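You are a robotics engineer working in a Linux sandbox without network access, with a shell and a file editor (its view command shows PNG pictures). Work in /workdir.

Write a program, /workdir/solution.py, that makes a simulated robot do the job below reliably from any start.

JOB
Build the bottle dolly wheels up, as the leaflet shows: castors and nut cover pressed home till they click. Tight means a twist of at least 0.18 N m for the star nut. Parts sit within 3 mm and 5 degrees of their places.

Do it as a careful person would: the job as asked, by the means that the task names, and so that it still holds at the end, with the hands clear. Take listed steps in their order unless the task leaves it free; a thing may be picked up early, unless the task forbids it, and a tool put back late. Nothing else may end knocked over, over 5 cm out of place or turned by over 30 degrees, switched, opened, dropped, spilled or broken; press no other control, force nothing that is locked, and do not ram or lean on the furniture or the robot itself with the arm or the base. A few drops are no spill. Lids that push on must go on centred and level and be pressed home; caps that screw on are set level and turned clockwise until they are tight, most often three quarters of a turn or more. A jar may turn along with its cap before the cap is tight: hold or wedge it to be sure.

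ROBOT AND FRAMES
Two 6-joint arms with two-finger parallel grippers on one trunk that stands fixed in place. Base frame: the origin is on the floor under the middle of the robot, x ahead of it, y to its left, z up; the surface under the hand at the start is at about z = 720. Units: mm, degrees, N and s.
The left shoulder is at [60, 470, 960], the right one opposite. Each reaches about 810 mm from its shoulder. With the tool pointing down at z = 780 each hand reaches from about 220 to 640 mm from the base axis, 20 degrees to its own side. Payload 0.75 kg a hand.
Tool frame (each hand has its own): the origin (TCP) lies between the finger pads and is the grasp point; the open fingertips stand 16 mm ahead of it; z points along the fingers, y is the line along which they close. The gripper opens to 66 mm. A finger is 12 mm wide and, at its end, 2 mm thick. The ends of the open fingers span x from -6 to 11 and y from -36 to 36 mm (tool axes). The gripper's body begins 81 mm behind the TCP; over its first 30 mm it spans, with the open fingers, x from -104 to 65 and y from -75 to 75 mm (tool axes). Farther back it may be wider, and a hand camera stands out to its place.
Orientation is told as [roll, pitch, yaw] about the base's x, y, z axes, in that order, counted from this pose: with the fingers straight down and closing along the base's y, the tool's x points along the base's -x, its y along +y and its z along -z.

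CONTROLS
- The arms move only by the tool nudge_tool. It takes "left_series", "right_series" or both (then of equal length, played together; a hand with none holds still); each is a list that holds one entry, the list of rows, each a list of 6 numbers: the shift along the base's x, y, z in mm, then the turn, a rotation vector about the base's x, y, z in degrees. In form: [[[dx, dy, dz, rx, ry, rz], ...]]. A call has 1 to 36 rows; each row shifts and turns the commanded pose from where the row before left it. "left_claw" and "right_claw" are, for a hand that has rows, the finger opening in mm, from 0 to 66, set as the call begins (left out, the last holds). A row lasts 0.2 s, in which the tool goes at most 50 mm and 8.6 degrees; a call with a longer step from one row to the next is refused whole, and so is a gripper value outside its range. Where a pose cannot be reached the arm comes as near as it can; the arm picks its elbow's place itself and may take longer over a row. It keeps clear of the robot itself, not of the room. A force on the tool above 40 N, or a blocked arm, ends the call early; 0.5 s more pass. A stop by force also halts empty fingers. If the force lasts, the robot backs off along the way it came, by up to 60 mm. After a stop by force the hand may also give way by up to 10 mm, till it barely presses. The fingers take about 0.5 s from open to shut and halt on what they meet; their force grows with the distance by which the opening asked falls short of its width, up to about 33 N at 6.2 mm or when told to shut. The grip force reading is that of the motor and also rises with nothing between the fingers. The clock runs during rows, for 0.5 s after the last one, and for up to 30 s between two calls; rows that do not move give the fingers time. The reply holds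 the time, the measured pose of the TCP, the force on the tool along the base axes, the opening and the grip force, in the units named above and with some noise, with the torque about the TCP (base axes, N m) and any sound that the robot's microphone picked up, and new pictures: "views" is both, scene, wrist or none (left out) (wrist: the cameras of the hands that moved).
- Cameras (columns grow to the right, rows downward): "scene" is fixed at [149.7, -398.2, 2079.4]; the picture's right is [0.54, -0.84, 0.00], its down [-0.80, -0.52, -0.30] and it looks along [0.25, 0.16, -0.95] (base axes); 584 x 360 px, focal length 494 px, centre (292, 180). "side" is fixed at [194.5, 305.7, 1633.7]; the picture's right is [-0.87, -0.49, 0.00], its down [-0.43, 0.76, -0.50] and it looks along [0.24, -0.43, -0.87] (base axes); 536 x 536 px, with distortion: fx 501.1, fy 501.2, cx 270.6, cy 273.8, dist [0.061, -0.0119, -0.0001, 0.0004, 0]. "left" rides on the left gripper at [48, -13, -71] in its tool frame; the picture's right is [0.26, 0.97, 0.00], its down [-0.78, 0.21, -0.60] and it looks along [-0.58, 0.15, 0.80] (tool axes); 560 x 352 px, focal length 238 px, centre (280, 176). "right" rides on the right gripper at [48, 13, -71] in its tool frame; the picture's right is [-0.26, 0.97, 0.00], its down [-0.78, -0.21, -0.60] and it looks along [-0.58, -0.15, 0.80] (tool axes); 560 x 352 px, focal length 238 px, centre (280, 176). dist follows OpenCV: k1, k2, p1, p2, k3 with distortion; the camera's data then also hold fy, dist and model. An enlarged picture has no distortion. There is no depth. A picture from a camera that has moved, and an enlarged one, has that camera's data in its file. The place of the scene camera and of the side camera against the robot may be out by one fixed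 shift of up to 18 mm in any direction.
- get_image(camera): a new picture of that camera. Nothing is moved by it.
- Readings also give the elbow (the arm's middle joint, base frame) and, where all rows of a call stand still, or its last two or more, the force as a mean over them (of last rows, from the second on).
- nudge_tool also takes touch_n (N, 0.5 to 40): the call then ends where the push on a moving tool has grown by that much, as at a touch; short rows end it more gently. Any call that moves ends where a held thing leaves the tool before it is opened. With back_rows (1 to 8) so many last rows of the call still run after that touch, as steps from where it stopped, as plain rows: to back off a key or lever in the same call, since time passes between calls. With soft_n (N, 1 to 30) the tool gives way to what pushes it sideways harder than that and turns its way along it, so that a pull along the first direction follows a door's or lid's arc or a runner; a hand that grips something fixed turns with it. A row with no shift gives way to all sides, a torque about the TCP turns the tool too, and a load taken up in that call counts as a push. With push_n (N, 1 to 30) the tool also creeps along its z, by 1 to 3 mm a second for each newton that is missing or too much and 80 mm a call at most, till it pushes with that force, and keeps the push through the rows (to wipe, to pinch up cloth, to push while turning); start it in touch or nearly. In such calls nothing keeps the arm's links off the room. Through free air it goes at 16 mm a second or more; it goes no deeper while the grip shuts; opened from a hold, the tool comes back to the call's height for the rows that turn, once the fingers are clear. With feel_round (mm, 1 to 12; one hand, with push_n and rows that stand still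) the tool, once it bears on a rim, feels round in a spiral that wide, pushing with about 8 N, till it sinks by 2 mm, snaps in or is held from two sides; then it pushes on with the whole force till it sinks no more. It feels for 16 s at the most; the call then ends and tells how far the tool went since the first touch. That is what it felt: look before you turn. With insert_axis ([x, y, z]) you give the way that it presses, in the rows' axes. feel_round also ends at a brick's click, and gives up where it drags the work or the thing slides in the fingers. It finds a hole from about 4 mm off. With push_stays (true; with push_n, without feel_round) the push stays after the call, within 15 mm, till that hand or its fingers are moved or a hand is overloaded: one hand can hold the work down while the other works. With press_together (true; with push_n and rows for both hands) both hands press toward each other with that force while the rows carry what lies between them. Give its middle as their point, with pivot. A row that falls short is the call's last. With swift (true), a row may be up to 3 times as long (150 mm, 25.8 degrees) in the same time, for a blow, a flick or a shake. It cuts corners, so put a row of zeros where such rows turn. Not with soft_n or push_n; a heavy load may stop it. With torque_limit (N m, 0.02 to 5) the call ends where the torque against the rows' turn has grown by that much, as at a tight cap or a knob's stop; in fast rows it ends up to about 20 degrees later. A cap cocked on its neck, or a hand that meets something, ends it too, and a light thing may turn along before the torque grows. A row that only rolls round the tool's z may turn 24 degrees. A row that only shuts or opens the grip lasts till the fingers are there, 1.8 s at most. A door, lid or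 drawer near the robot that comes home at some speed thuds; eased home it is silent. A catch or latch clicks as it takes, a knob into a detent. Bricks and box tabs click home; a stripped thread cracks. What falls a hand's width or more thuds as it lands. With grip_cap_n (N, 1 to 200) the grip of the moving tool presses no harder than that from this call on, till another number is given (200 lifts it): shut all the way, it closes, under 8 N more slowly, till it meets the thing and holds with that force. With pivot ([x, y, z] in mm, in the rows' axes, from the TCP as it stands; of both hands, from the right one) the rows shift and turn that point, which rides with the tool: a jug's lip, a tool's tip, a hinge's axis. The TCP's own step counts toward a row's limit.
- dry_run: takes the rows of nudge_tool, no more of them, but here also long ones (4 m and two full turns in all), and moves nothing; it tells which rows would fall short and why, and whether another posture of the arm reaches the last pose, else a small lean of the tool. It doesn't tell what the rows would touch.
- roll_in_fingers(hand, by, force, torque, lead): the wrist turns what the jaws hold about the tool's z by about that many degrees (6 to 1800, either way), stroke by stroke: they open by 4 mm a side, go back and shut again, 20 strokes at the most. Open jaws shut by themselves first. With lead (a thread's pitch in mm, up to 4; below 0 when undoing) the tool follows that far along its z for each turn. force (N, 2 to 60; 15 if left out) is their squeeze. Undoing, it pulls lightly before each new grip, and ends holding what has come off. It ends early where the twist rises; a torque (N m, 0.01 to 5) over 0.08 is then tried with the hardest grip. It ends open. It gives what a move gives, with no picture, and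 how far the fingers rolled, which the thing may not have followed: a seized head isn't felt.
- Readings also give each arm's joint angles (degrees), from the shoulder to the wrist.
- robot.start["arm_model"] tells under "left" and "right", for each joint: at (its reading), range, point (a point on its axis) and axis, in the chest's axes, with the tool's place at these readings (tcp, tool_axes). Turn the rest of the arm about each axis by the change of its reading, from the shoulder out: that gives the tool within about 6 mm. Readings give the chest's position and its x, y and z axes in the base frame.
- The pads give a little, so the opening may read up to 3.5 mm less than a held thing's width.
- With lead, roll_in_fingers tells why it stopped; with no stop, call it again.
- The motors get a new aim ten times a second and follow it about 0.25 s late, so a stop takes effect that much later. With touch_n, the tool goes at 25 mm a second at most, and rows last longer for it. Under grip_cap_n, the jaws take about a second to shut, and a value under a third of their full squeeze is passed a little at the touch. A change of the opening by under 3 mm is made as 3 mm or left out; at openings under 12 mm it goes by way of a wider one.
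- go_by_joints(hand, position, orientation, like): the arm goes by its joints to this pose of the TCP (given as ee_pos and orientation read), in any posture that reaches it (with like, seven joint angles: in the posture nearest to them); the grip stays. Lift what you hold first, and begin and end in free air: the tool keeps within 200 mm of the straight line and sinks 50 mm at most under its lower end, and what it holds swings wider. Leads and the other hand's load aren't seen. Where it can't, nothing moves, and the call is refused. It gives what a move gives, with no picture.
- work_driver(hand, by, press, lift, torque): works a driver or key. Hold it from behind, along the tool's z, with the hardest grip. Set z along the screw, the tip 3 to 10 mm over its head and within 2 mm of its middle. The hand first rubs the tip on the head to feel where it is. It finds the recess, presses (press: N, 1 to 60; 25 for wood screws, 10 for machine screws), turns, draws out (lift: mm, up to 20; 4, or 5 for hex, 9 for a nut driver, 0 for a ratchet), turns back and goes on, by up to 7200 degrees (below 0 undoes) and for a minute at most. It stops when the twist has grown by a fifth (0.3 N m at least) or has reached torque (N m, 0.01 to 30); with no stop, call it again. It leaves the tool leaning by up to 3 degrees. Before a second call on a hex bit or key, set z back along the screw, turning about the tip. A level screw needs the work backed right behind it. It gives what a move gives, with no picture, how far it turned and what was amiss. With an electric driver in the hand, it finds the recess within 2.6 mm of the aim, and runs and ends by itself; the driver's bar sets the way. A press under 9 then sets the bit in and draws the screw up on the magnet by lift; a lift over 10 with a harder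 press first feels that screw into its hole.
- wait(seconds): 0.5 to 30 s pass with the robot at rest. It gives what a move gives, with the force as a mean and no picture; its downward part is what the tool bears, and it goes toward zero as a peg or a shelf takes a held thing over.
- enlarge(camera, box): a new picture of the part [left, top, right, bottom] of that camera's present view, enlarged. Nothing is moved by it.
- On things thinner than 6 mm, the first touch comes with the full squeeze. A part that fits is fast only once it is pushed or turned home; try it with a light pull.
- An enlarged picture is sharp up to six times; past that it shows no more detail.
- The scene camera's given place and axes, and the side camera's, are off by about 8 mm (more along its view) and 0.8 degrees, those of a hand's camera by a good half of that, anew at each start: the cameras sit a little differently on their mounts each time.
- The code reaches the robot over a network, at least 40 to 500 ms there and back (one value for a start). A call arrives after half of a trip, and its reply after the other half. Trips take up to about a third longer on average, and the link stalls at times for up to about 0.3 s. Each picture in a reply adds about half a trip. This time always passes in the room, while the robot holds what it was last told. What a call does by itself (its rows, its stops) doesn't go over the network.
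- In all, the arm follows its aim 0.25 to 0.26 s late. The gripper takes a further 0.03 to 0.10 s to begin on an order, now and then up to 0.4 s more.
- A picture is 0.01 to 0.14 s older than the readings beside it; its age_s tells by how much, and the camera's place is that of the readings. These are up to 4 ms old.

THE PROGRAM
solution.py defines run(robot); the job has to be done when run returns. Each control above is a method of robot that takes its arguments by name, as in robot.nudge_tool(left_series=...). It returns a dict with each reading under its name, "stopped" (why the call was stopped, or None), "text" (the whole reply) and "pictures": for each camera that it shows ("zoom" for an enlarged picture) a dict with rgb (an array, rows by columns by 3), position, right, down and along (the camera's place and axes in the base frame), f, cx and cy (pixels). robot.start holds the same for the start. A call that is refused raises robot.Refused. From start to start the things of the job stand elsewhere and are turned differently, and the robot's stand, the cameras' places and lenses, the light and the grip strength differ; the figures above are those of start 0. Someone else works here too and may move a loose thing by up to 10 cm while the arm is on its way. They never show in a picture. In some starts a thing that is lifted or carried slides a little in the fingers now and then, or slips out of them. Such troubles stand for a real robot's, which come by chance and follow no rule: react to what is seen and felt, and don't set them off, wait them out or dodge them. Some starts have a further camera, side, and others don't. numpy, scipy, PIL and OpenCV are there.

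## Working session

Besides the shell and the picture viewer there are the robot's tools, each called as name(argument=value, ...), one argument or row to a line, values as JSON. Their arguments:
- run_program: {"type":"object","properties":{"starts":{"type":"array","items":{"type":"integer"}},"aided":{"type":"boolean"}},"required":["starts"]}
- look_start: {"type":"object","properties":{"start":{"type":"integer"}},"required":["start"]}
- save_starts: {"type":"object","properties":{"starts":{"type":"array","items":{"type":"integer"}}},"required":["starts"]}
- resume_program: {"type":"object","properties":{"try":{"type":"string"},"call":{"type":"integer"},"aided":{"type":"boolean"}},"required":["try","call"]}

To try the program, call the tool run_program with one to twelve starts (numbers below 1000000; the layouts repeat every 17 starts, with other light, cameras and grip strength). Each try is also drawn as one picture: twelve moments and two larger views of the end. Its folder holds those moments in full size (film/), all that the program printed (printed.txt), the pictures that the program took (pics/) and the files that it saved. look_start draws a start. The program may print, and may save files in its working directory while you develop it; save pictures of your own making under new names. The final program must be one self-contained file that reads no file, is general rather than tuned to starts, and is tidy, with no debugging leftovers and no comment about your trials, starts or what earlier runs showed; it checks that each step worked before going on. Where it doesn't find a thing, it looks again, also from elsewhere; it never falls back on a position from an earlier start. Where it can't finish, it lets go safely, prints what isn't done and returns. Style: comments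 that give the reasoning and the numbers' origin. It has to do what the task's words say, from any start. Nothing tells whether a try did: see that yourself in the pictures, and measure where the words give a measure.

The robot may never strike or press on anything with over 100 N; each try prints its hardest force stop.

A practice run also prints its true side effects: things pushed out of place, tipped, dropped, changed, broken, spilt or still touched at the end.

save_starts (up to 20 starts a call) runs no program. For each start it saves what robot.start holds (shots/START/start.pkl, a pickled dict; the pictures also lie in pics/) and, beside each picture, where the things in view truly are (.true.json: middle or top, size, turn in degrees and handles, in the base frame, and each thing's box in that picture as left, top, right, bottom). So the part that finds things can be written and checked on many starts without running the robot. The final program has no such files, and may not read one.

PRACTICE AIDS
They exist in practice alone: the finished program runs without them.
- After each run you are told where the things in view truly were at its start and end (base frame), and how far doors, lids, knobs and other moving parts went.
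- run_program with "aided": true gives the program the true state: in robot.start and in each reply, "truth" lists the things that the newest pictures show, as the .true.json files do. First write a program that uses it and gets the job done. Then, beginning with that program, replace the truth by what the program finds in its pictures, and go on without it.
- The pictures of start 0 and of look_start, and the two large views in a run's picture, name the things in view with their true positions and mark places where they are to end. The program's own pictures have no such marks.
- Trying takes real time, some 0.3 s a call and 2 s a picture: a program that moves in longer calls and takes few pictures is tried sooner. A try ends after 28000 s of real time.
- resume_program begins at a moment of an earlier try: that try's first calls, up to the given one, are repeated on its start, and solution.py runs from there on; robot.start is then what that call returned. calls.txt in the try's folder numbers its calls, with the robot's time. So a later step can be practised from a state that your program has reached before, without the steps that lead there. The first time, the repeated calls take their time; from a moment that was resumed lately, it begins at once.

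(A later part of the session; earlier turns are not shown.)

```bash
cd /workdir; ls; wc -l src/*.py dev/*.py
```

```text
cams.pkl
dev
pics
runs
shots
solution.py
src
start0
view
   122 src/a_geom.py
   141 src/b_shape.py
   141 src/c_parts.py
   273 src/d_vision.py
   270 src/e_hand.py
   122 src/f_bench.py
   227 src/g_look.py
   117 src/h_calibrate.py
   287 src/i_handle.py
   220 src/j_dolly.py
   368 src/k_job.py
    29 dev/base0.py
     4 dev/build.py
    28 dev/ds1.py
    57 dev/ds2.py
    63 dev/ex1.py
   117 dev/fit0.py
     8 dev/fits.py
    24 dev/hd1.py
     5 dev/hd2.py
    22 dev/hd3.py
   142 dev/hooks.py
    41 dev/kin0.py
     9 dev/logmont.py
    15 dev/lu.py
    15 dev/lu2.py
    22 dev/m1.py
     6 dev/m10.py
    19 dev/m11.py
    14 dev/m2.py
     8 dev/m3.py
    30 dev/m4.py
    18 dev/m5.py
    13 dev/m6.py
    13 dev/m7.py
    15 dev/m8.py
    15 dev/m9.py
    80 dev/mock.py
    14 dev/mont.py
    31 dev/off.py
    20 dev/plan.py
     6 dev/sub.py
    18 dev/t1.py
     8 dev/t10.py
     8 dev/t11.py
     9 dev/t12.py
    56 dev/t13.py
    11 dev/t14.py
    10 dev/t15.py
    11 dev/t16.py
    18 dev/t17.py
    26 dev/t18.py
    11 dev/t19.py
    11 dev/t2.py
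    23 dev/t20.py
    10 dev/t21.py
    26 dev/t22.py
    17 dev/t23.py
    15 dev/t24.py
    29 dev/t3.py
     8 dev/t4.py
    16 dev/t5.py
    28 dev/t6.py
     9 dev/t7.py
    32 dev/t9.py
    46 dev/v0.py
    24 dev/x_keep.py
  3671 total
```

```bash
cd /workdir; cat src/a_geom.py src/b_shape.py src/c_parts.py
```

```text
import copy
import functools
import itertools
import re

import cv2
import numpy as np
from scipy.optimize import least_squares
from scipy.spatial import ConvexHull, cKDTree
from scipy.spatial.transform import Rotation

# ---------------------------------------------------------------------------------------------
# Geometry. Poses are 4 x 4 matrices, lengths mm, angles degrees.
# ---------------------------------------------------------------------------------------------

UP = np.array([0.0, 0.0, 1.0])
DOWN_AXES = np.diag([-1.0, 1.0, -1.0])  # the tool's axes at orientation [0, 0, 0]


def unit(v):
    v = np.asarray(v, float)
    return v / np.maximum(np.linalg.norm(v, axis=-1, keepdims=True), 1e-12)


def rot(vector):
    return Rotation.from_rotvec(np.asarray(vector, float), degrees=True).as_matrix()


def rotvec(matrix):
    return Rotation.from_matrix(matrix).as_rotvec(degrees=True)


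def about(axis, angle):
    """Rotation about the x, y or z axis (0, 1, 2); the angle may be an array."""
    angle = np.radians(np.asarray(angle, float))
    i, j = (axis + 1) % 3, (axis + 2) % 3
    m = np.zeros(angle.shape + (3, 3))
    m[..., axis, axis] = 1
    m[..., i, i] = m[..., j, j] = np.cos(angle)
    m[..., j, i] = np.sin(angle)
    m[..., i, j] = -np.sin(angle)
    return m


def rx(angle):
    return about(0, angle)


def ry(angle):
    return about(1, angle)


def rz(angle):
    return about(2, angle)


def pose(position=(0, 0, 0), axes=None):
    position = np.asarray(position, float)
    axes = np.eye(3) if axes is None else np.asarray(axes)
    t = np.zeros(np.broadcast_shapes(position.shape[:-1], axes.shape[:-2]) + (4, 4))
    t[..., :3, :3], t[..., :3, 3], t[..., 3, 3] = axes, position, 1
    return t


def inv(t):
    back = np.swapaxes(t[..., :3, :3], -1, -2)
    return pose(-(back @ t[..., :3, 3:])[..., 0], back)


def place(t, points):
    return np.asarray(points, float) @ t[:3, :3].T + t[:3, 3]


def shifted(t, shift):
    return pose(shift) @ t


def turned(t, vector, centre):
    """The pose t, turned by a rotation vector about a point."""
    return pose(centre, rot(vector)) @ pose(-np.asarray(centre, float)) @ t


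def heading(v):
    return np.degrees(np.arctan2(v[..., 1], v[..., 0]))


def wrap(angle, period=360.0):
    return (angle + period / 2) % period - period / 2


def angle_between(a, b):
    return np.degrees(np.arccos(np.clip(np.sum(unit(a) * unit(b), -1), -1, 1)))


def swing(a, b):
    """The smallest rotation vector that takes direction a to direction b."""
    return unit(np.cross(a, b)) * angle_between(a, b)


def nearest_turn(where, like, repeats):
    """A pose turned about its own z, by whole steps of so many to a turn (0: by any amount), to
    come nearest to another."""
    turn = heading((where[:3, :3].T @ like[:3, :3])[:, 0])
    return where @ pose(axes=rz(turn - wrap(turn, 360 / repeats) if repeats else turn))


def circle(radius, centre=(0, 0), start=0.0, end=360.0, step=10.0):
    a = np.radians(np.linspace(start, end, int(np.ceil(abs(end - start) / step)) + 1))
    return np.stack([np.cos(a), np.sin(a)], 1) * radius + centre


def prism(outline, low, high):
    return np.vstack([np.c_[outline, np.full(len(outline), float(z))] for z in (low, high)])


def lathe(profile, centre=(0, 0), step=10.0):
    """Corners of a body of revolution about z from its (radius, height) pairs."""
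    return np.vstack([prism(circle(r, centre, step=step)[:-1], z, z) for r, z in profile])


def box(x, y, z):
    return np.array(list(itertools.product(x, y, z)), float)


# ---------------------------------------------------------------------------------------------
# Shapes: unions of convex solids, with samples along the edges that a picture can show.
# ---------------------------------------------------------------------------------------------

PAINTS = ('yellow', 'blue', 'brown', 'wood', 'dark', 'tyre', 'grey')


class Shape:
    """A part's model. Each solid is (corners, colour); each hole is the (centre, radius, normal)
    of a round rim in one of its faces, or up to 2 mm under it."""

    def __init__(self, solids, holes=(), spacing=1.5, crispness=1.0):
        self.crispness = crispness  # how much better than most shapes' its edges show
        self.corners, self.planes, self.colours, self._sketches = [], [], [], {}
        edges, skin = [], []
        for corners, colour in solids:
            hull = ConvexHull(np.unique(np.round(corners, 6), axis=0))
            self.corners.append(hull.points[hull.vertices])
            self.planes.append(np.unique(np.round(hull.equations, 5), axis=0))
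            self.colours.append(colour)
            edges += self._hull_edges(hull)
            skin.append(self._hull_skin(hull, 2 * spacing))
        for centre, radius, normal in holes:
            normal = np.array(normal, float)
            axes = rot(swing(UP, normal)) if normal[2] > -0.99 else rx(180)
            rim = np.c_[circle(radius), np.zeros(37)] @ axes.T + centre
            edges += [(a, b, normal, normal, True) for a, b in zip(rim, rim[1:])]
        self._sample_edges(edges, spacing)
        self.skin, self.skin_normals = (np.vstack(c) for c in zip(*skin))
        self.skin_colours = np.repeat(self.colours, [len(s[0]) for s in skin])
        outer = self.depth(self.skin + 0.2 * self.skin_normals) < 0
        self.skin, self.skin_normals = self.skin[outer], self.skin_normals[outer]
        self.skin_colours = self.skin_colours[outer]
        every = np.vstack(self.corners)
        self.hull = every[ConvexHull(every).vertices]
        self.centre = (every.min(0) + every.max(0)) / 2
        self.radius = np.linalg.norm(every - self.centre, axis=1).max()

    @staticmethod
    def _hull_edges(hull):
        """Edges as (end, end, normal, normal, sharp). A soft edge shows only as an outline."""
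        found = []
        for face, others in enumerate(hull.neighbors):
            for opposite, other in enumerate(others):
                n1, n2 = hull.equations[face, :3], hull.equations[other, :3]
                if other > face and n1 @ n2 < 0.9999:
                    a, b = hull.points[np.delete(hull.simplices[face], opposite)]
                    found.append((a, b, n1, n2, n1 @ n2 < 0.8))
        return found

    @staticmethod
    def _hull_skin(hull, spacing):
        """Points spread evenly over the surface, with their normals."""
        a, b, c = np.moveaxis(hull.points[hull.simplices], 1, 0)
        area = np.cumsum(np.linalg.norm(np.cross(b - a, c - a), axis=1) / 2)
        k = np.arange(int(area[-1] / spacing ** 2) + 1) + 0.5
        face = np.searchsorted(area, k / len(k) * area[-1])
        u, v = np.sqrt(k * 0.7548776662 % 1)[:, None], (k * 0.5698402910 % 1)[:, None]
        return a[face] * (1 - u) + (b[face] * (1 - v) + c[face] * v) * u, hull.equations[face, :3]

    def _sample_edges(self, edges, spacing):
        a, b, n1, n2, sharp = (np.array(c) for c in zip(*edges))
        length = np.linalg.norm(b - a, axis=1)
        count = np.maximum(1, np.round(length / spacing).astype(int))
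        e = np.repeat(np.arange(len(a)), count)
        part = np.concatenate([(np.arange(n) + 0.5) / n for n in count])[:, None]
        points = a[e] + (b - a)[e] * part
        # Drop what is buried, and seams where two solids are flush: there, material fills half
        # of a small ring round the edge.
        across = np.cross(unit(b - a), n1)[e]
        ring = circle(0.3, start=15, end=345, step=30)
        rim = (n1 == n2).all(1)[e]
        surface = points + n1[e] * (rim * np.clip(self.depth(points), 0, 2))[:, None]
        filled = sum(self.depth(surface + u * n1[e] + v * across) > 0 for u, v in ring)
        keep = (filled < len(ring)) & ~(sharp[e] & (filled == len(ring) // 2) & ~rim)
        e = e[keep]
        self.points, self.surface, self.tangents = points[keep], surface[keep], unit(b - a)[e]
        self.normals, self.sharp = np.stack([n1[e], n2[e]]), sharp[e]
        self.lengths = (length / count)[e]

    def depth(self, points, least=-4.0):
        """How far each point lies inside the shape; below 0, down to least, about how far outside."""
        depth = np.full(len(points), least)
        for corners, planes in zip(self.corners, self.planes):
            near = np.maximum(corners.min(0) - points, points - corners.max(0)).max(1) < -least
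            depth[near] = np.maximum(depth[near], -(points[near] @ planes[:, :3].T + planes[:, 3]).max(1))
        return depth

    def distance(self, points, limit):
        """About how far outside the nearest of the points is, if that is less than limit."""
        points = points[np.linalg.norm(points - self.centre, axis=1) < self.radius + max(limit, 0)]
        for corners, planes in zip(self.corners, self.planes) if len(points) else ():
            near = points[np.maximum(corners.min(0) - points, points - corners.max(0)).max(1) < limit]
            limit = (near @ planes[:, :3].T + planes[:, 3]).max(1).min(initial=limit)
        return limit

    def hides(self, eye, points, swell=-0.15):
        """Whether the shape, grown by swell, lies between the eye and each point."""
        hidden = np.zeros(len(points), bool)
        rays = eye - points
        for corners, planes in zip(self.corners, self.planes):
            middle = corners.mean(0)
            size = np.linalg.norm(corners - middle, axis=1).max() + max(swell, 0)
            off = np.linalg.norm(np.cross(middle - points, unit(rays)), axis=1)
            near = np.flatnonzero(~hidden & (off < size))
            height = points[near] @ planes[:, :3].T + planes[:, 3] - swell
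            slope = rays[near] @ planes[:, :3].T
            cut = -height / np.where(np.abs(slope) < 1e-9, 1e-9, slope)
            enters = np.where(slope < -1e-9, cut, 0).max(1, initial=0)
            leaves = np.where(slope >= -1e-9, cut, 1).min(1, initial=1)
            hidden[near] = enters < leaves
        return hidden

    def visible_edges(self, eye):
        front = np.sum(self.normals * unit(eye - self.points), 2) > 0.02
        seen = np.flatnonzero(np.where(self.sharp, front.any(0), front[0] != front[1]))
        return seen[~self.hides(eye, self.surface[seen])]

    def visible_skin(self, eye):
        seen = np.flatnonzero(np.sum(self.skin_normals * unit(eye - self.skin), 1) > 0.25)
        return seen[~self.hides(eye, self.skin[seen])]

    def sketch(self, eye):
        """A few edge and skin samples that show from about this direction, with the skin samples'
        paints and weights. They are kept, since a search asks for the same directions again."""
        key = tuple(np.round(unit(eye - self.centre) * 6).astype(int))
        if key not in self._sketches:
            eye = self.centre + unit(key) * np.linalg.norm(eye - self.centre)
            edges, skin = self.visible_edges(eye), self.visible_skin(eye)
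            groups = [skin[self.skin_colours[skin] == paint] for paint in PAINTS]
            groups = [thinned(g, min(24, int(2 * len(g) ** 0.5))) for g in groups]
            paints = np.repeat(np.arange(len(PAINTS)), [len(g) for g in groups])
            self._sketches[key] = (thinned(edges, 90), np.concatenate(groups), paints,
                                   np.full(len(paints), 1 / max(len(paints), 1)))
        return self._sketches[key]


def thinned(items, count):
    return items[np.linspace(0, len(items) - 1, min(count, len(items))).astype(int)]


# ---------------------------------------------------------------------------------------------
# The parts, with dimensions measured from close pictures. Each has its origin at the bottom, on
# its axis, and z up as it sits in the finished dolly.
# ---------------------------------------------------------------------------------------------

TABLE = 720.0  # as the task gives it; the calibration measures heights from here
TRAY_FLOOR = 4.0
ARM_RADIUS, SOCKET_X, DOLLY_RADIUS = 88.4, 49.0, 152.4
DECK = 27.0  # the height of the hub's boss and of the mounted arms
STEM, AXLE = 18.0, np.array([10.0, 0.0, 52.0])  # of a castor


def hub_solids():
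    rim, half_slot = 62.0, 15.7
    solids = [lathe([(rim, 0), (rim, 5.2)], step=6), lathe([(16.9, 5.2), (16.9, 26.8)]),
              lathe([(6.5, 26.8), (6.5, 49.4), (5.6, 51)], step=15)]
    corner = np.degrees(np.arcsin(half_slot / rim))
    wedge = np.vstack([circle(rim, start=corner, end=72 - corner, step=6),
                       circle(half_slot / np.sin(np.radians(36)), start=36, end=36)])
    for k in range(5):
        solids += [prism(wedge, 5.2, 26.6) @ rz(72 * k).T,
                   lathe([(3.95, 5.2), (3.95, 23.3), (3.3, 24.6)], (42.2, 0), step=20) @ rz(72 * k).T]
    return [(s, 'grey') for s in solids], []


def arm_solids():
    outline = np.vstack([circle(15.3, (SOCKET_X, 0), -90, 90), [(-64.4, 15.3), (-64.4, -15.3)]])
    return ([(prism(outline, 5.2, DECK), 'blue'), (lathe([(15.3, 0), (15.3, 5.2)], (SOCKET_X, 0)), 'blue')],
            [((-46.2, 0, DECK), 4.5, UP), ((SOCKET_X, 0, DECK - 1.4), 5.6, UP)])


def plate_solids():
    return ([(lathe([(52, 0), (52, 4)], step=6), 'grey'), (lathe([(18.7, 4), (18.7, 15)]), 'grey')],
            [((0, 0, 15), 7.2, UP)])


def nut_solids():
    point = np.array([(0, 0), (14.9, 8.6), (22.3, 2), (22.3, -2), (14.9, -8.6)])
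    solids = [lathe([(23, 0), (23, 2)]), lathe([(6.5, 14.5), (6.5, 21)], step=15)]
    solids += [prism(point, 2, 14.5) @ rz(60 * k).T for k in range(6)]
    return [(s, 'dark') for s in solids], []


def cover_solids():
    return [(lathe([(14, 0), (14, 8.8), (13.8, 9.5), (13.2, 10)]), 'yellow')], []


def castor_solids():
    """The wheel trails towards +x and its axle lies along y."""
    axle = AXLE[::2]
    ear = np.vstack([circle(10.5, (7.8, 49.3), 0, 180, 15), [(-12, 25), (13.6, 25)]])
    tread = [(16.9 + 3.1 * np.cos(a), side * (6 + 3.1 * np.sin(a)))
             for a in np.radians([0, 22, 45, 68, 90]) for side in (1, -1)]
    sideways = [(prism(ear, 11.1, 13.8), 'dark'), (prism(ear, -11.1, -13.8), 'dark'),
                (lathe(tread, axle), 'tyre'), (lathe([(13.5, -9.5), (13.5, 9.5)], axle), 'yellow'),
                (lathe([(3, -14.8), (3, 14.8)], axle, 30), 'steel')]
    solids = [(corners @ rx(90).T, paint) for corners, paint in sideways]
    return solids + [(lathe([(4.3, 0), (5.5, 1.5), (5.5, STEM)], step=20), 'steel'),
                     (lathe([(13, STEM), (13, 23.6)], step=15), 'steel'),
                     (box((-12, 13.6), (-11.1, 11.1), (25, 27.7)), 'dark')], []


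def tray_solids():
    solids = [box((-155.5, 155.5), (-103.5, 103.5), (0, TRAY_FLOOR))]
    for side in (1, -1):
        solids += [box((side * 155.5, side * 153.5), (-103.5, 103.5), (TRAY_FLOOR, 11)),
                   box((-153.5, 153.5), (side * 103.5, side * 101.5), (TRAY_FLOOR, 11))]
    return [(s, 'brown') for s in solids], []


def rack_solids():
    """The tray that also holds the block with the castors' holes."""
    holes = [(34.7, -62), (34.7, 0), (34.7, 62), (106.5, -31), (106.5, 31)]
    return (tray_solids()[0] + [(box((9.4, 134.4), (-97.3, 97.3), (TRAY_FLOOR, 24)), 'wood')],
            [((x, y, 24), 6, UP) for x, y in holes])


class Kind:
    """A kind of thing: its model, how often it repeats in a turn about z (0: it is round), and
    its usual and its rare stances, each as groups of (turns, height of what it stands on)."""

    def __init__(self, name, model, spacing, repeats, usual, rare=(), crispness=1.0):
        self.name, self.model, self.repeats = name, model, repeats
        self.shape = Shape(*model, spacing, crispness)
        self.usual, self.rare = ([pose([0, 0, TABLE + floor - (self.shape.hull @ r[2]).min()], r)
                                  for turns, floor in groups for r in turns] for groups in (usual, rare))

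    def nearest_twin(self, where, like):
        """Of the poses that look the same as this one, the one nearest to another."""
        return nearest_turn(where, like, self.repeats)


def yawed(step, leans=(np.eye(3),), span=360):
    return [rz(a) @ lean for a in np.arange(0, span, step) for lean in leans]


LEVEL = [np.eye(3)]
LYING = yawed(15, [ry(tilt) @ rz(roll) for tilt in (70, 90, 110) for roll in range(0, 360, 30)])
HUB = Kind('hub', hub_solids(), 1.5, 5, [(yawed(8, span=72), 0)])
# A loose arm slopes by nearly 3 degrees, since its round end stands on the socket's boss.
ARM = Kind('arm', arm_solids(), 1.5, 1, [(yawed(6, [ry(-2.6)]), 3)],
           [(yawed(6, [rx(90), rx(-90), rx(180)]), 2), (yawed(6), 20), (yawed(6, [ry(12), ry(-14)]), 0)], 1.15)
PLATE = Kind('clamp plate', plate_solids(), 1.5, 0, [(LEVEL, 4)], [(LEVEL, 26), (yawed(30, [rx(12)]), 2)])
NUT = Kind('star nut', nut_solids(), 1.0, 6, [(yawed(12, span=60), 4)],
           [(yawed(12, span=60), 28), (yawed(30, [rx(158), rx(90)]), 2)])
COVER = Kind('nut cover', cover_solids(), 1.0, 0, [(LEVEL, 4)], [(LEVEL, 28), (yawed(20, [rx(90)], 180), 2)])
CASTOR = Kind('castor', castor_solids(), 1.0, 1, [(yawed(15), 6), (LYING, 2)], [(LYING, 24)], 1.12)
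TRAY = Kind('arm tray', tray_solids(), 4.0, 2, [(yawed(4, span=180), 0)])
RACK = Kind('castor tray', rack_solids(), 4.0, 1, [(yawed(4), 0)], crispness=0.9)


def assembly(members):
    """The kind of thing that (kind, pose) pairs make together."""
    solids = [(place(at, corners), paint) for kind, at in members for corners, paint in kind.model[0]]
    holes = [(place(at, centre), radius, at[:3, :3] @ normal)
             for kind, at in members for centre, radius, normal in kind.model[1]]
    return Kind('dolly', (solids, holes), 2.0, 1, [(yawed(3), 0)])


# The gripper in its tool frame, from the task's figures and from pictures of it. A finger is a
# wedge whose inner face, at y = 0, leans outward behind the pad.
FINGER_CORNERS = np.vstack([box((-6, 6), (0, 2), (16,)), box((-11, 12), (0, 9), (-2,)),
                            box((-22, 25), (3, 24), (-40,)), box((-28, 33), (4, 27), (-52, -66)),
                            box((-24, 28), (4, 27), (-80,))])
FINGERS = [Shape([(FINGER_CORNERS * [1, side, 1], 'dark')], spacing=2.5) for side in (1, -1)]
PALM = Shape([(box((-37, 37), (-79, 79), (-108, -78)), 'dark'),    # the fingers' rail
              (box((-40, 40), (-32, 32), (-235, -108)), 'dark'),   # the wrist
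              (box((-113, -40), (-29, 29), (-153, -106)), 'dark'),  # the bracket behind
              (box((37, 69), (-26, 26), (-97, -70)), 'dark')],     # the camera
             spacing=6.0)
FOREARM = Shape([(box((-40, 40), (-40, 40), (-330, 30)), 'dark')], spacing=10.0)
# The deck that the arms stand on reaches out over the table's edge. The size of their feet and
# columns is that which dry runs keep clear.
ROBOT_DECK = Shape([(box((-260, 188), (-610, 610), (780, 836)), 'dark')]
                   + [(box((60 - half, 60 + half), (y - half, y + half), (836, top)), 'dark')
                      for y in (-470, 470) for half, top in ((106, 912), (72, 975))], spacing=60.0)
# The leaflet is an A3 card that leans back by 27 degrees; a somewhat steeper wall stands for it.
WALL_LEAN = 20.0
WALL = Shape([(box((0, 200), (-330, 330), (-100, 330)) @ ry(WALL_LEAN).T, 'white')], spacing=60.0)
```

```bash
cd /workdir; cat src/d_vision.py
```

```text
# ---------------------------------------------------------------------------------------------
# Vision: parts are found by matching their models' edges and colours to a picture.
# ---------------------------------------------------------------------------------------------

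PW = 1


def ramp(value, low, high):
    return np.clip((value - low) / (high - low), 0, 1)


def camera_pose(data):
    u, _, v = np.linalg.svd(np.array([data['right'], data['down'], data['along']]).T)
    return pose(data['position'], u @ v)


def sample(image, pixels):
    pixels = pixels.astype(np.float32)
    return cv2.remap(image, pixels[..., 0], pixels[..., 1], cv2.INTER_LINEAR,
                     borderMode=cv2.BORDER_REPLICATE)


class View:
    """A camera's lens and pose, and the (shape, pose) pairs that may be in the way of what is
    looked for."""

    def __init__(self, data, camera, blockers=()):
        self.pose, self.blockers = camera, list(blockers)
        self.f, self.centre = data['f'], np.array([data['cx'], data['cy']]) - 0.5
        self.size = np.array(data['rgb'].shape[1::-1])

    def project(self, points):
        v = (points - self.pose[:3, 3]) @ self.pose[:3, :3]
        return v[..., :2] / np.maximum(v[..., 2:], 1e-3) * self.f + self.centre

    def shows(self, points):
        """Which of the points are in the frame and not hidden."""
        pixels = self.project(points)
        free = ((pixels > 3) & (pixels < self.size - 4)).all(1)
        for shape, where in self.blockers:
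            back = inv(where)
            free[free] = ~shape.hides(place(back, self.pose[:3, 3]), place(back, points[free]), 0.8)
        return free

    def scale(self, point):
        """Pixels per mm at a point."""
        return self.f / max((point - self.pose[:3, 3]) @ self.pose[:3, 2], 1)


class Picture(View):
    """A view with its undistorted image. The data's white is the colour in which this camera
    sees the grey hub, once that is known."""

    def __init__(self, data, camera, blockers=()):
        super().__init__(data, camera, blockers)
        self.rgb, self.white = data['rgb'], data.get('white')
        # On a log scale an edge is as strong in shade as in sunlight.
        self.log = cv2.GaussianBlur(np.log(self.rgb.astype(np.float32) + 25), (0, 0), 0.8)

    def smooth(self):
        return cv2.GaussianBlur(self.rgb.astype(np.float32) + 8, (0, 0), 0.8)

    def colours(self):
        """For each paint, how well each pixel suits it. Against the hub's grey, the warmth is about
        -0.35 for blue, 0.07 for the wood, 0.24 for the trays and 0.55 for yellow."""
        white, cast = (135, 0.15) if self.white is None else (self.white, 0)
        r, g, b = np.moveaxis(self.smooth / np.float32(white), 2, 0)
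        warmth, gold, light = (r - b) / (r + b), (g - b) / (g + b), (r + g + b) / 3
        neutral = ramp(np.abs(warmth - 0.01) - cast, 0.15, 0.07)
        glare = 0.12 * ramp(self.smooth[..., 0], 225, 255)
        return {'yellow': ramp(gold + glare, 0.18, 0.28) * ramp(r, 0.45, 0.7),
                'blue': ramp(warmth, -0.06, -0.16),
                'brown': ramp(warmth, 0.12, 0.18) * ramp(gold, 0.27, 0.21),
                'wood': ramp(warmth, 0.0, 0.04) * ramp(warmth, 0.18, 0.12) * ramp(light, 0.3, 0.5),
                'dark': ramp(light, 0.9, 0.62) * ramp(np.abs(warmth), 0.22, 0.13),
                'tyre': neutral * ramp(light, 0.3, 0.5) * ramp(light, 1.5, 1.2),
                'grey': neutral * ramp(light, 0.4, 0.65)}

    def skin_pixels(self, shape, where):
        """The skin samples that show, and where."""
        index = shape.visible_skin(place(inv(where), self.pose[:3, 3]))
        index = index[self.shows(place(where, shape.skin[index]))]
        return index, self.project(place(where, shape.skin[index]))

    def tint(self, shape, where):
        return np.median(sample(self.smooth, self.skin_pixels(shape, where)[1][None])[0], 0)

    def behind(self, blockers):
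        """The same picture, knowing of more things in the way."""
        picture = copy.copy(self)
        picture.colours, picture.blockers = self.colours, self.blockers + list(blockers)
        return picture


def offset(a, b, centre):
    """Shift and turn, about the body's point centre, that take pose b to pose a."""
    return np.r_[place(a, centre) - place(b, centre), rotvec(a[:3, :3] @ b[:3, :3].T)]


def moved(t, step, centre):
    return shifted(turned(t, step[3:], place(t, centre)), step[:3])


class Sighting:
    """A fitted pose. edges and colour are the shares of the visible edges and surface that the
    picture bears out, and weakest is that share among the edges of the worst direction. seen is the
    share of the edges that were in view, and information is the inverse covariance of the pose
    that the picture alone gives."""

    def __init__(self, where, edges=0.0, weakest=0.0, colour=0.0, seen=0.0, information=None):
        self.pose, self.edges, self.weakest, self.colour, self.seen = where, edges, weakest, colour, seen
        self.information = information

    @property
    def score(self):
        return (2 * self.edges + self.colour) / 3


def edge_evidence(picture, shape, where, width):
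    """Searches a band along each visible model edge for steps in brightness. Returns the places of
    the steps (pixels), their strengths (0 to 1), how a change of pose moves each edge, each
    sample's length and direction in the picture, and the share of the edges in view."""
    index = shape.visible_edges(place(inv(where), picture.pose[:3, 3]))
    free = picture.shows(place(where, shape.points[index]))
    seen = shape.lengths[index][free].sum() / max(shape.lengths[index].sum(), 1e-9)
    index = index[free]
    if len(index) < 12:
        return None
    points = place(where, shape.points[index])
    pixels = picture.project(points)
    along = (picture.project(points + 0.1 * shape.tangents[index] @ where[:3, :3].T) - pixels) * 10
    lengths, along = np.linalg.norm(along, axis=1) * shape.lengths[index], unit(along)
    across = along[:, ::-1] * [1, -1]
    reach = int(2.5 * width + 4)
    steps = np.arange(-reach, reach + 1)
    line = pixels[:, None] + steps[:, None] * across[:, None]
    profile = sum(sample(picture.log, line + k * along[:, None]) for k in (-1.5, 0, 1.5)) / 3
    slope = np.linalg.norm(profile[:, 2:] - profile[:, :-2], axis=2) / 2
    a, b, c = slope[:, :-2], slope[:, 1:-1], slope[:, 2:]
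    peak = (b > a) & (b >= c)
    places = steps[2:-2] + peak * 0.5 * (a - c) / np.minimum(a - 2 * b + c, -1e-9)
    # 0.03 a pixel is over the grain; but the wider the band, the more grains would outvote an edge.
    strengths = peak * b ** 2 / (b ** 2 + 0.03 ** 2 * width ** PW)
    v = place(inv(picture.pose), points)
    pull = np.c_[across, -np.sum(across * v[:, :2], 1) / v[:, 2]] * picture.f / v[:, 2:]
    pull = pull @ picture.pose[:3, :3].T
    jacobian = np.c_[pull, np.radians(np.cross(points - place(where, shape.centre), pull))]
    return places, strengths, jacobian, lengths, heading(along), seen


def colour_match(picture, shape, where):
    index, pixels = picture.skin_pixels(shape, where)
    # A face that is seen at a slant mirrors the light, so it counts for less.
    facing = np.sum(shape.skin_normals[index] * unit(place(inv(where), picture.pose[:3, 3]) - shape.skin[index]), 1)
    shares, weights = [0.0], [1e-3]
    for paint, suits in picture.colours.items():
        own = shape.skin_colours[index] == paint
        if own.any():
            shares.append(np.average(sample(suits, pixels[own][None])[0], weights=facing[own] ** 2))
            weights.append(own.sum() ** 0.5)  # small patches tell as much as they can
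    return np.average(shares, weights=weights)


def fit(picture, shape, where, spread, prior=None, capture=4.0):
    """Fits a pose to the picture's edges, from at most about capture mm off. The edges pull
    first from afar and then from ever nearer. spread is the doubt about the prior pose: six
    standard deviations along and about the base's axes, or a covariance."""
    prior = where if prior is None else prior
    spread = np.asarray(spread, float)
    stiffness = np.diag(spread ** -2) if spread.ndim == 1 else np.linalg.inv(spread)
    skin = place(where, shape.skin)
    middle = skin[np.linalg.norm(picture.project(skin) - picture.size / 2, axis=1).argmin()]
    widest = np.clip(capture * picture.scale(middle) / 1.5, 1.5, 14)
    for width in np.geomspace(widest, 1.0, 2 + int(np.log(widest) / np.log(1.7))):
        evidence = edge_evidence(picture, shape, where, width)
        if evidence is None:
            return Sighting(where)
        places, strengths, jacobian, lengths, directions, seen = evidence
        pull_back, step = stiffness @ offset(prior, where, shape.centre), np.zeros(6)
        for _ in range(6):
            votes = strengths * np.exp(-0.5 * ((places - (jacobian @ step)[:, None]) / width) ** 2)
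            total = votes.sum(1)
            # Errors along an edge go together: count one measurement for every 20 pixels.
            weights = total / (total + 0.3) * lengths / 20 / (0.7 * width) ** 2
            information = jacobian.T @ (jacobian * weights[:, None])
            targets = np.sum(votes * places, 1) / (total + 1e-9)
            step = np.linalg.solve(information + stiffness, jacobian.T @ (weights * targets) + pull_back)
        where = moved(where, step, shape.centre)
    support = (strengths * np.exp(-0.5 * ((places - (jacobian @ step)[:, None]) / 1.2) ** 2)).max(1)
    support /= shape.crispness
    bins = lengths * (np.cos(np.radians(directions - np.arange(0, 180, 30)[:, None])) ** 4 + 0.02)
    return Sighting(where, np.average(support, weights=lengths), np.min(bins @ support / bins.sum(1)),
                    colour_match(picture, shape, where), seen, information)


def plan_features(picture, centre, height, half, grain):
    """The picture as seen on a level plane at this height, in cells of grain mm: eight layers
    for edges by their direction, then one for each paint."""
    ticks = np.arange(-half, half + 1) * grain
    grid = np.stack([*np.meshgrid(ticks + centre[0], ticks + centre[1], indexing='ij'),
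                     np.full((len(ticks),) * 2, height)], -1)
    pixels = picture.project(grid)
    blur = max(0.3, 0.4 * grain * picture.scale(np.r_[centre[:2], height]))
    plan = sample(cv2.GaussianBlur(picture.log, (0, 0), blur), pixels)
    gx, gy = cv2.Sobel(plan, -1, 0, 1) / 8, cv2.Sobel(plan, -1, 1, 0) / 8
    energy = np.sum(gx * gx + gy * gy, 2) + 0.04 ** 2
    c, s = np.sum(gx * gx - gy * gy, 2) / energy, np.sum(2 * gx * gy, 2) / energy
    edges = [np.maximum(c * np.cos(a) + s * np.sin(a), 0) ** 2 for a in np.arange(8) * np.pi / 4]
    edges = np.array([cv2.GaussianBlur(cv2.dilate(e.astype(np.float32), None), (0, 0), 0.8) for e in edges])
    paints = [sample(cv2.GaussianBlur(p, (0, 0), blur), pixels) for p in picture.colours.values()]
    # Print and clutter have edges in all directions, so only the excess in one direction counts.
    layers = np.concatenate([1.5 * (edges - 0.7 * edges.mean(0)), paints]).astype(np.float32)
    coarse = grid[::4, ::4]
    free = picture.shows(coarse.reshape(-1, 3)).reshape(coarse.shape[:2])
    hidden = ~np.kron(free, np.ones((4, 4), bool))[:len(ticks), :len(ticks)]
    layers[:8, hidden], layers[8:, hidden] = 0.15, 0.3
    return layers


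def template(picture, shape, where, height, grain):
    """The layers, cells (from the shape's centre) and weights at which plan_features should be
    high when the shape has this pose."""
    eye, middle = picture.pose[:3, 3], place(where, shape.centre)
    edges, skin, paints, weights = shape.sketch(place(inv(where), eye))

    def on_plane(points):
        points = place(where, points)
        return (eye + (points - eye) * (height - eye[2]) / (points[:, 2:] - eye[2]) - middle)[:, :2]

    spots = on_plane(shape.points[edges])
    ways = heading(on_plane(shape.points[edges] + 0.1 * shape.tangents[edges]) - spots) + 90
    layers = np.r_[np.round(ways / 22.5) % 8, 8 + paints].astype(int)
    cells = np.round(np.vstack([spots, on_plane(shape.skin[skin])]) / grain).astype(int)
    return layers, cells, np.r_[np.full(len(edges), 0.6 / len(edges)), 0.4 * weights].astype(np.float32)


def sweep(picture, shape, stances, centre, reach, count):
    """Tries each stance (a pose, of which the turn and height count) at every place within
    reach of centre, and returns the count best as (score, pose)."""
    grain = np.clip(shape.radius / 22, 1.0, 2.5)
    height = np.mean([place(s, shape.centre)[2] for s in stances])
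    # One template serves for a tile so small that the view's direction changes by 10 degrees.
    distance = np.linalg.norm(picture.pose[:3, 3] - [*centre[:2], height])
    tiles = int(np.ceil(reach / (0.18 * distance)))
    span = int(np.ceil(reach / tiles / grain / 2)) * 2
    rim = int(2.2 * shape.radius / grain)
    half = span + rim
    i, j = (a.ravel() for a in np.meshgrid(*[np.arange(-span, span + 1, 2 if reach > 15 else 1)] * 2))
    found = []
    for tile in itertools.product((np.arange(tiles) * 2 + 1 - tiles) * reach / tiles, repeat=2):
        middle = np.r_[np.asarray(centre[:2]) + tile, height]
        corners = middle + box((-span * grain, 0, span * grain), (-span * grain, 0, span * grain), (0,))
        if not picture.shows(corners).any():
            continue
        layers, side = plan_features(picture, middle, height, half, grain).ravel(), 2 * half + 1
        best, which, poses = np.full(len(i), -1.0), np.zeros(len(i), int), []
        for k, stance in enumerate(stances):
            poses.append(shifted(stance, [*(middle - place(stance, shape.centre))[:2], 0]))
            kinds, cells, weights = template(picture, shape, poses[-1], height, grain)
            cells = np.clip(cells, -rim, rim) + half
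            scores = layers[(i * side + j)[:, None] + ((kinds * side + cells[:, 0]) * side + cells[:, 1])] @ weights
            top = scores.argmax()
            found.append((scores[top], shifted(poses[k], [i[top] * grain, j[top] * grain, 0])))
            which[scores > best], best = k, np.maximum(best, scores)
        for _ in range(count):
            top = best.argmax()
            found.append((best[top], shifted(poses[which[top]], [i[top] * grain, j[top] * grain, 0])))
            best[np.hypot(i - i[top], j - j[top]) * grain < 14] = -1
    return sorted(found, key=lambda f: -f[0])
```

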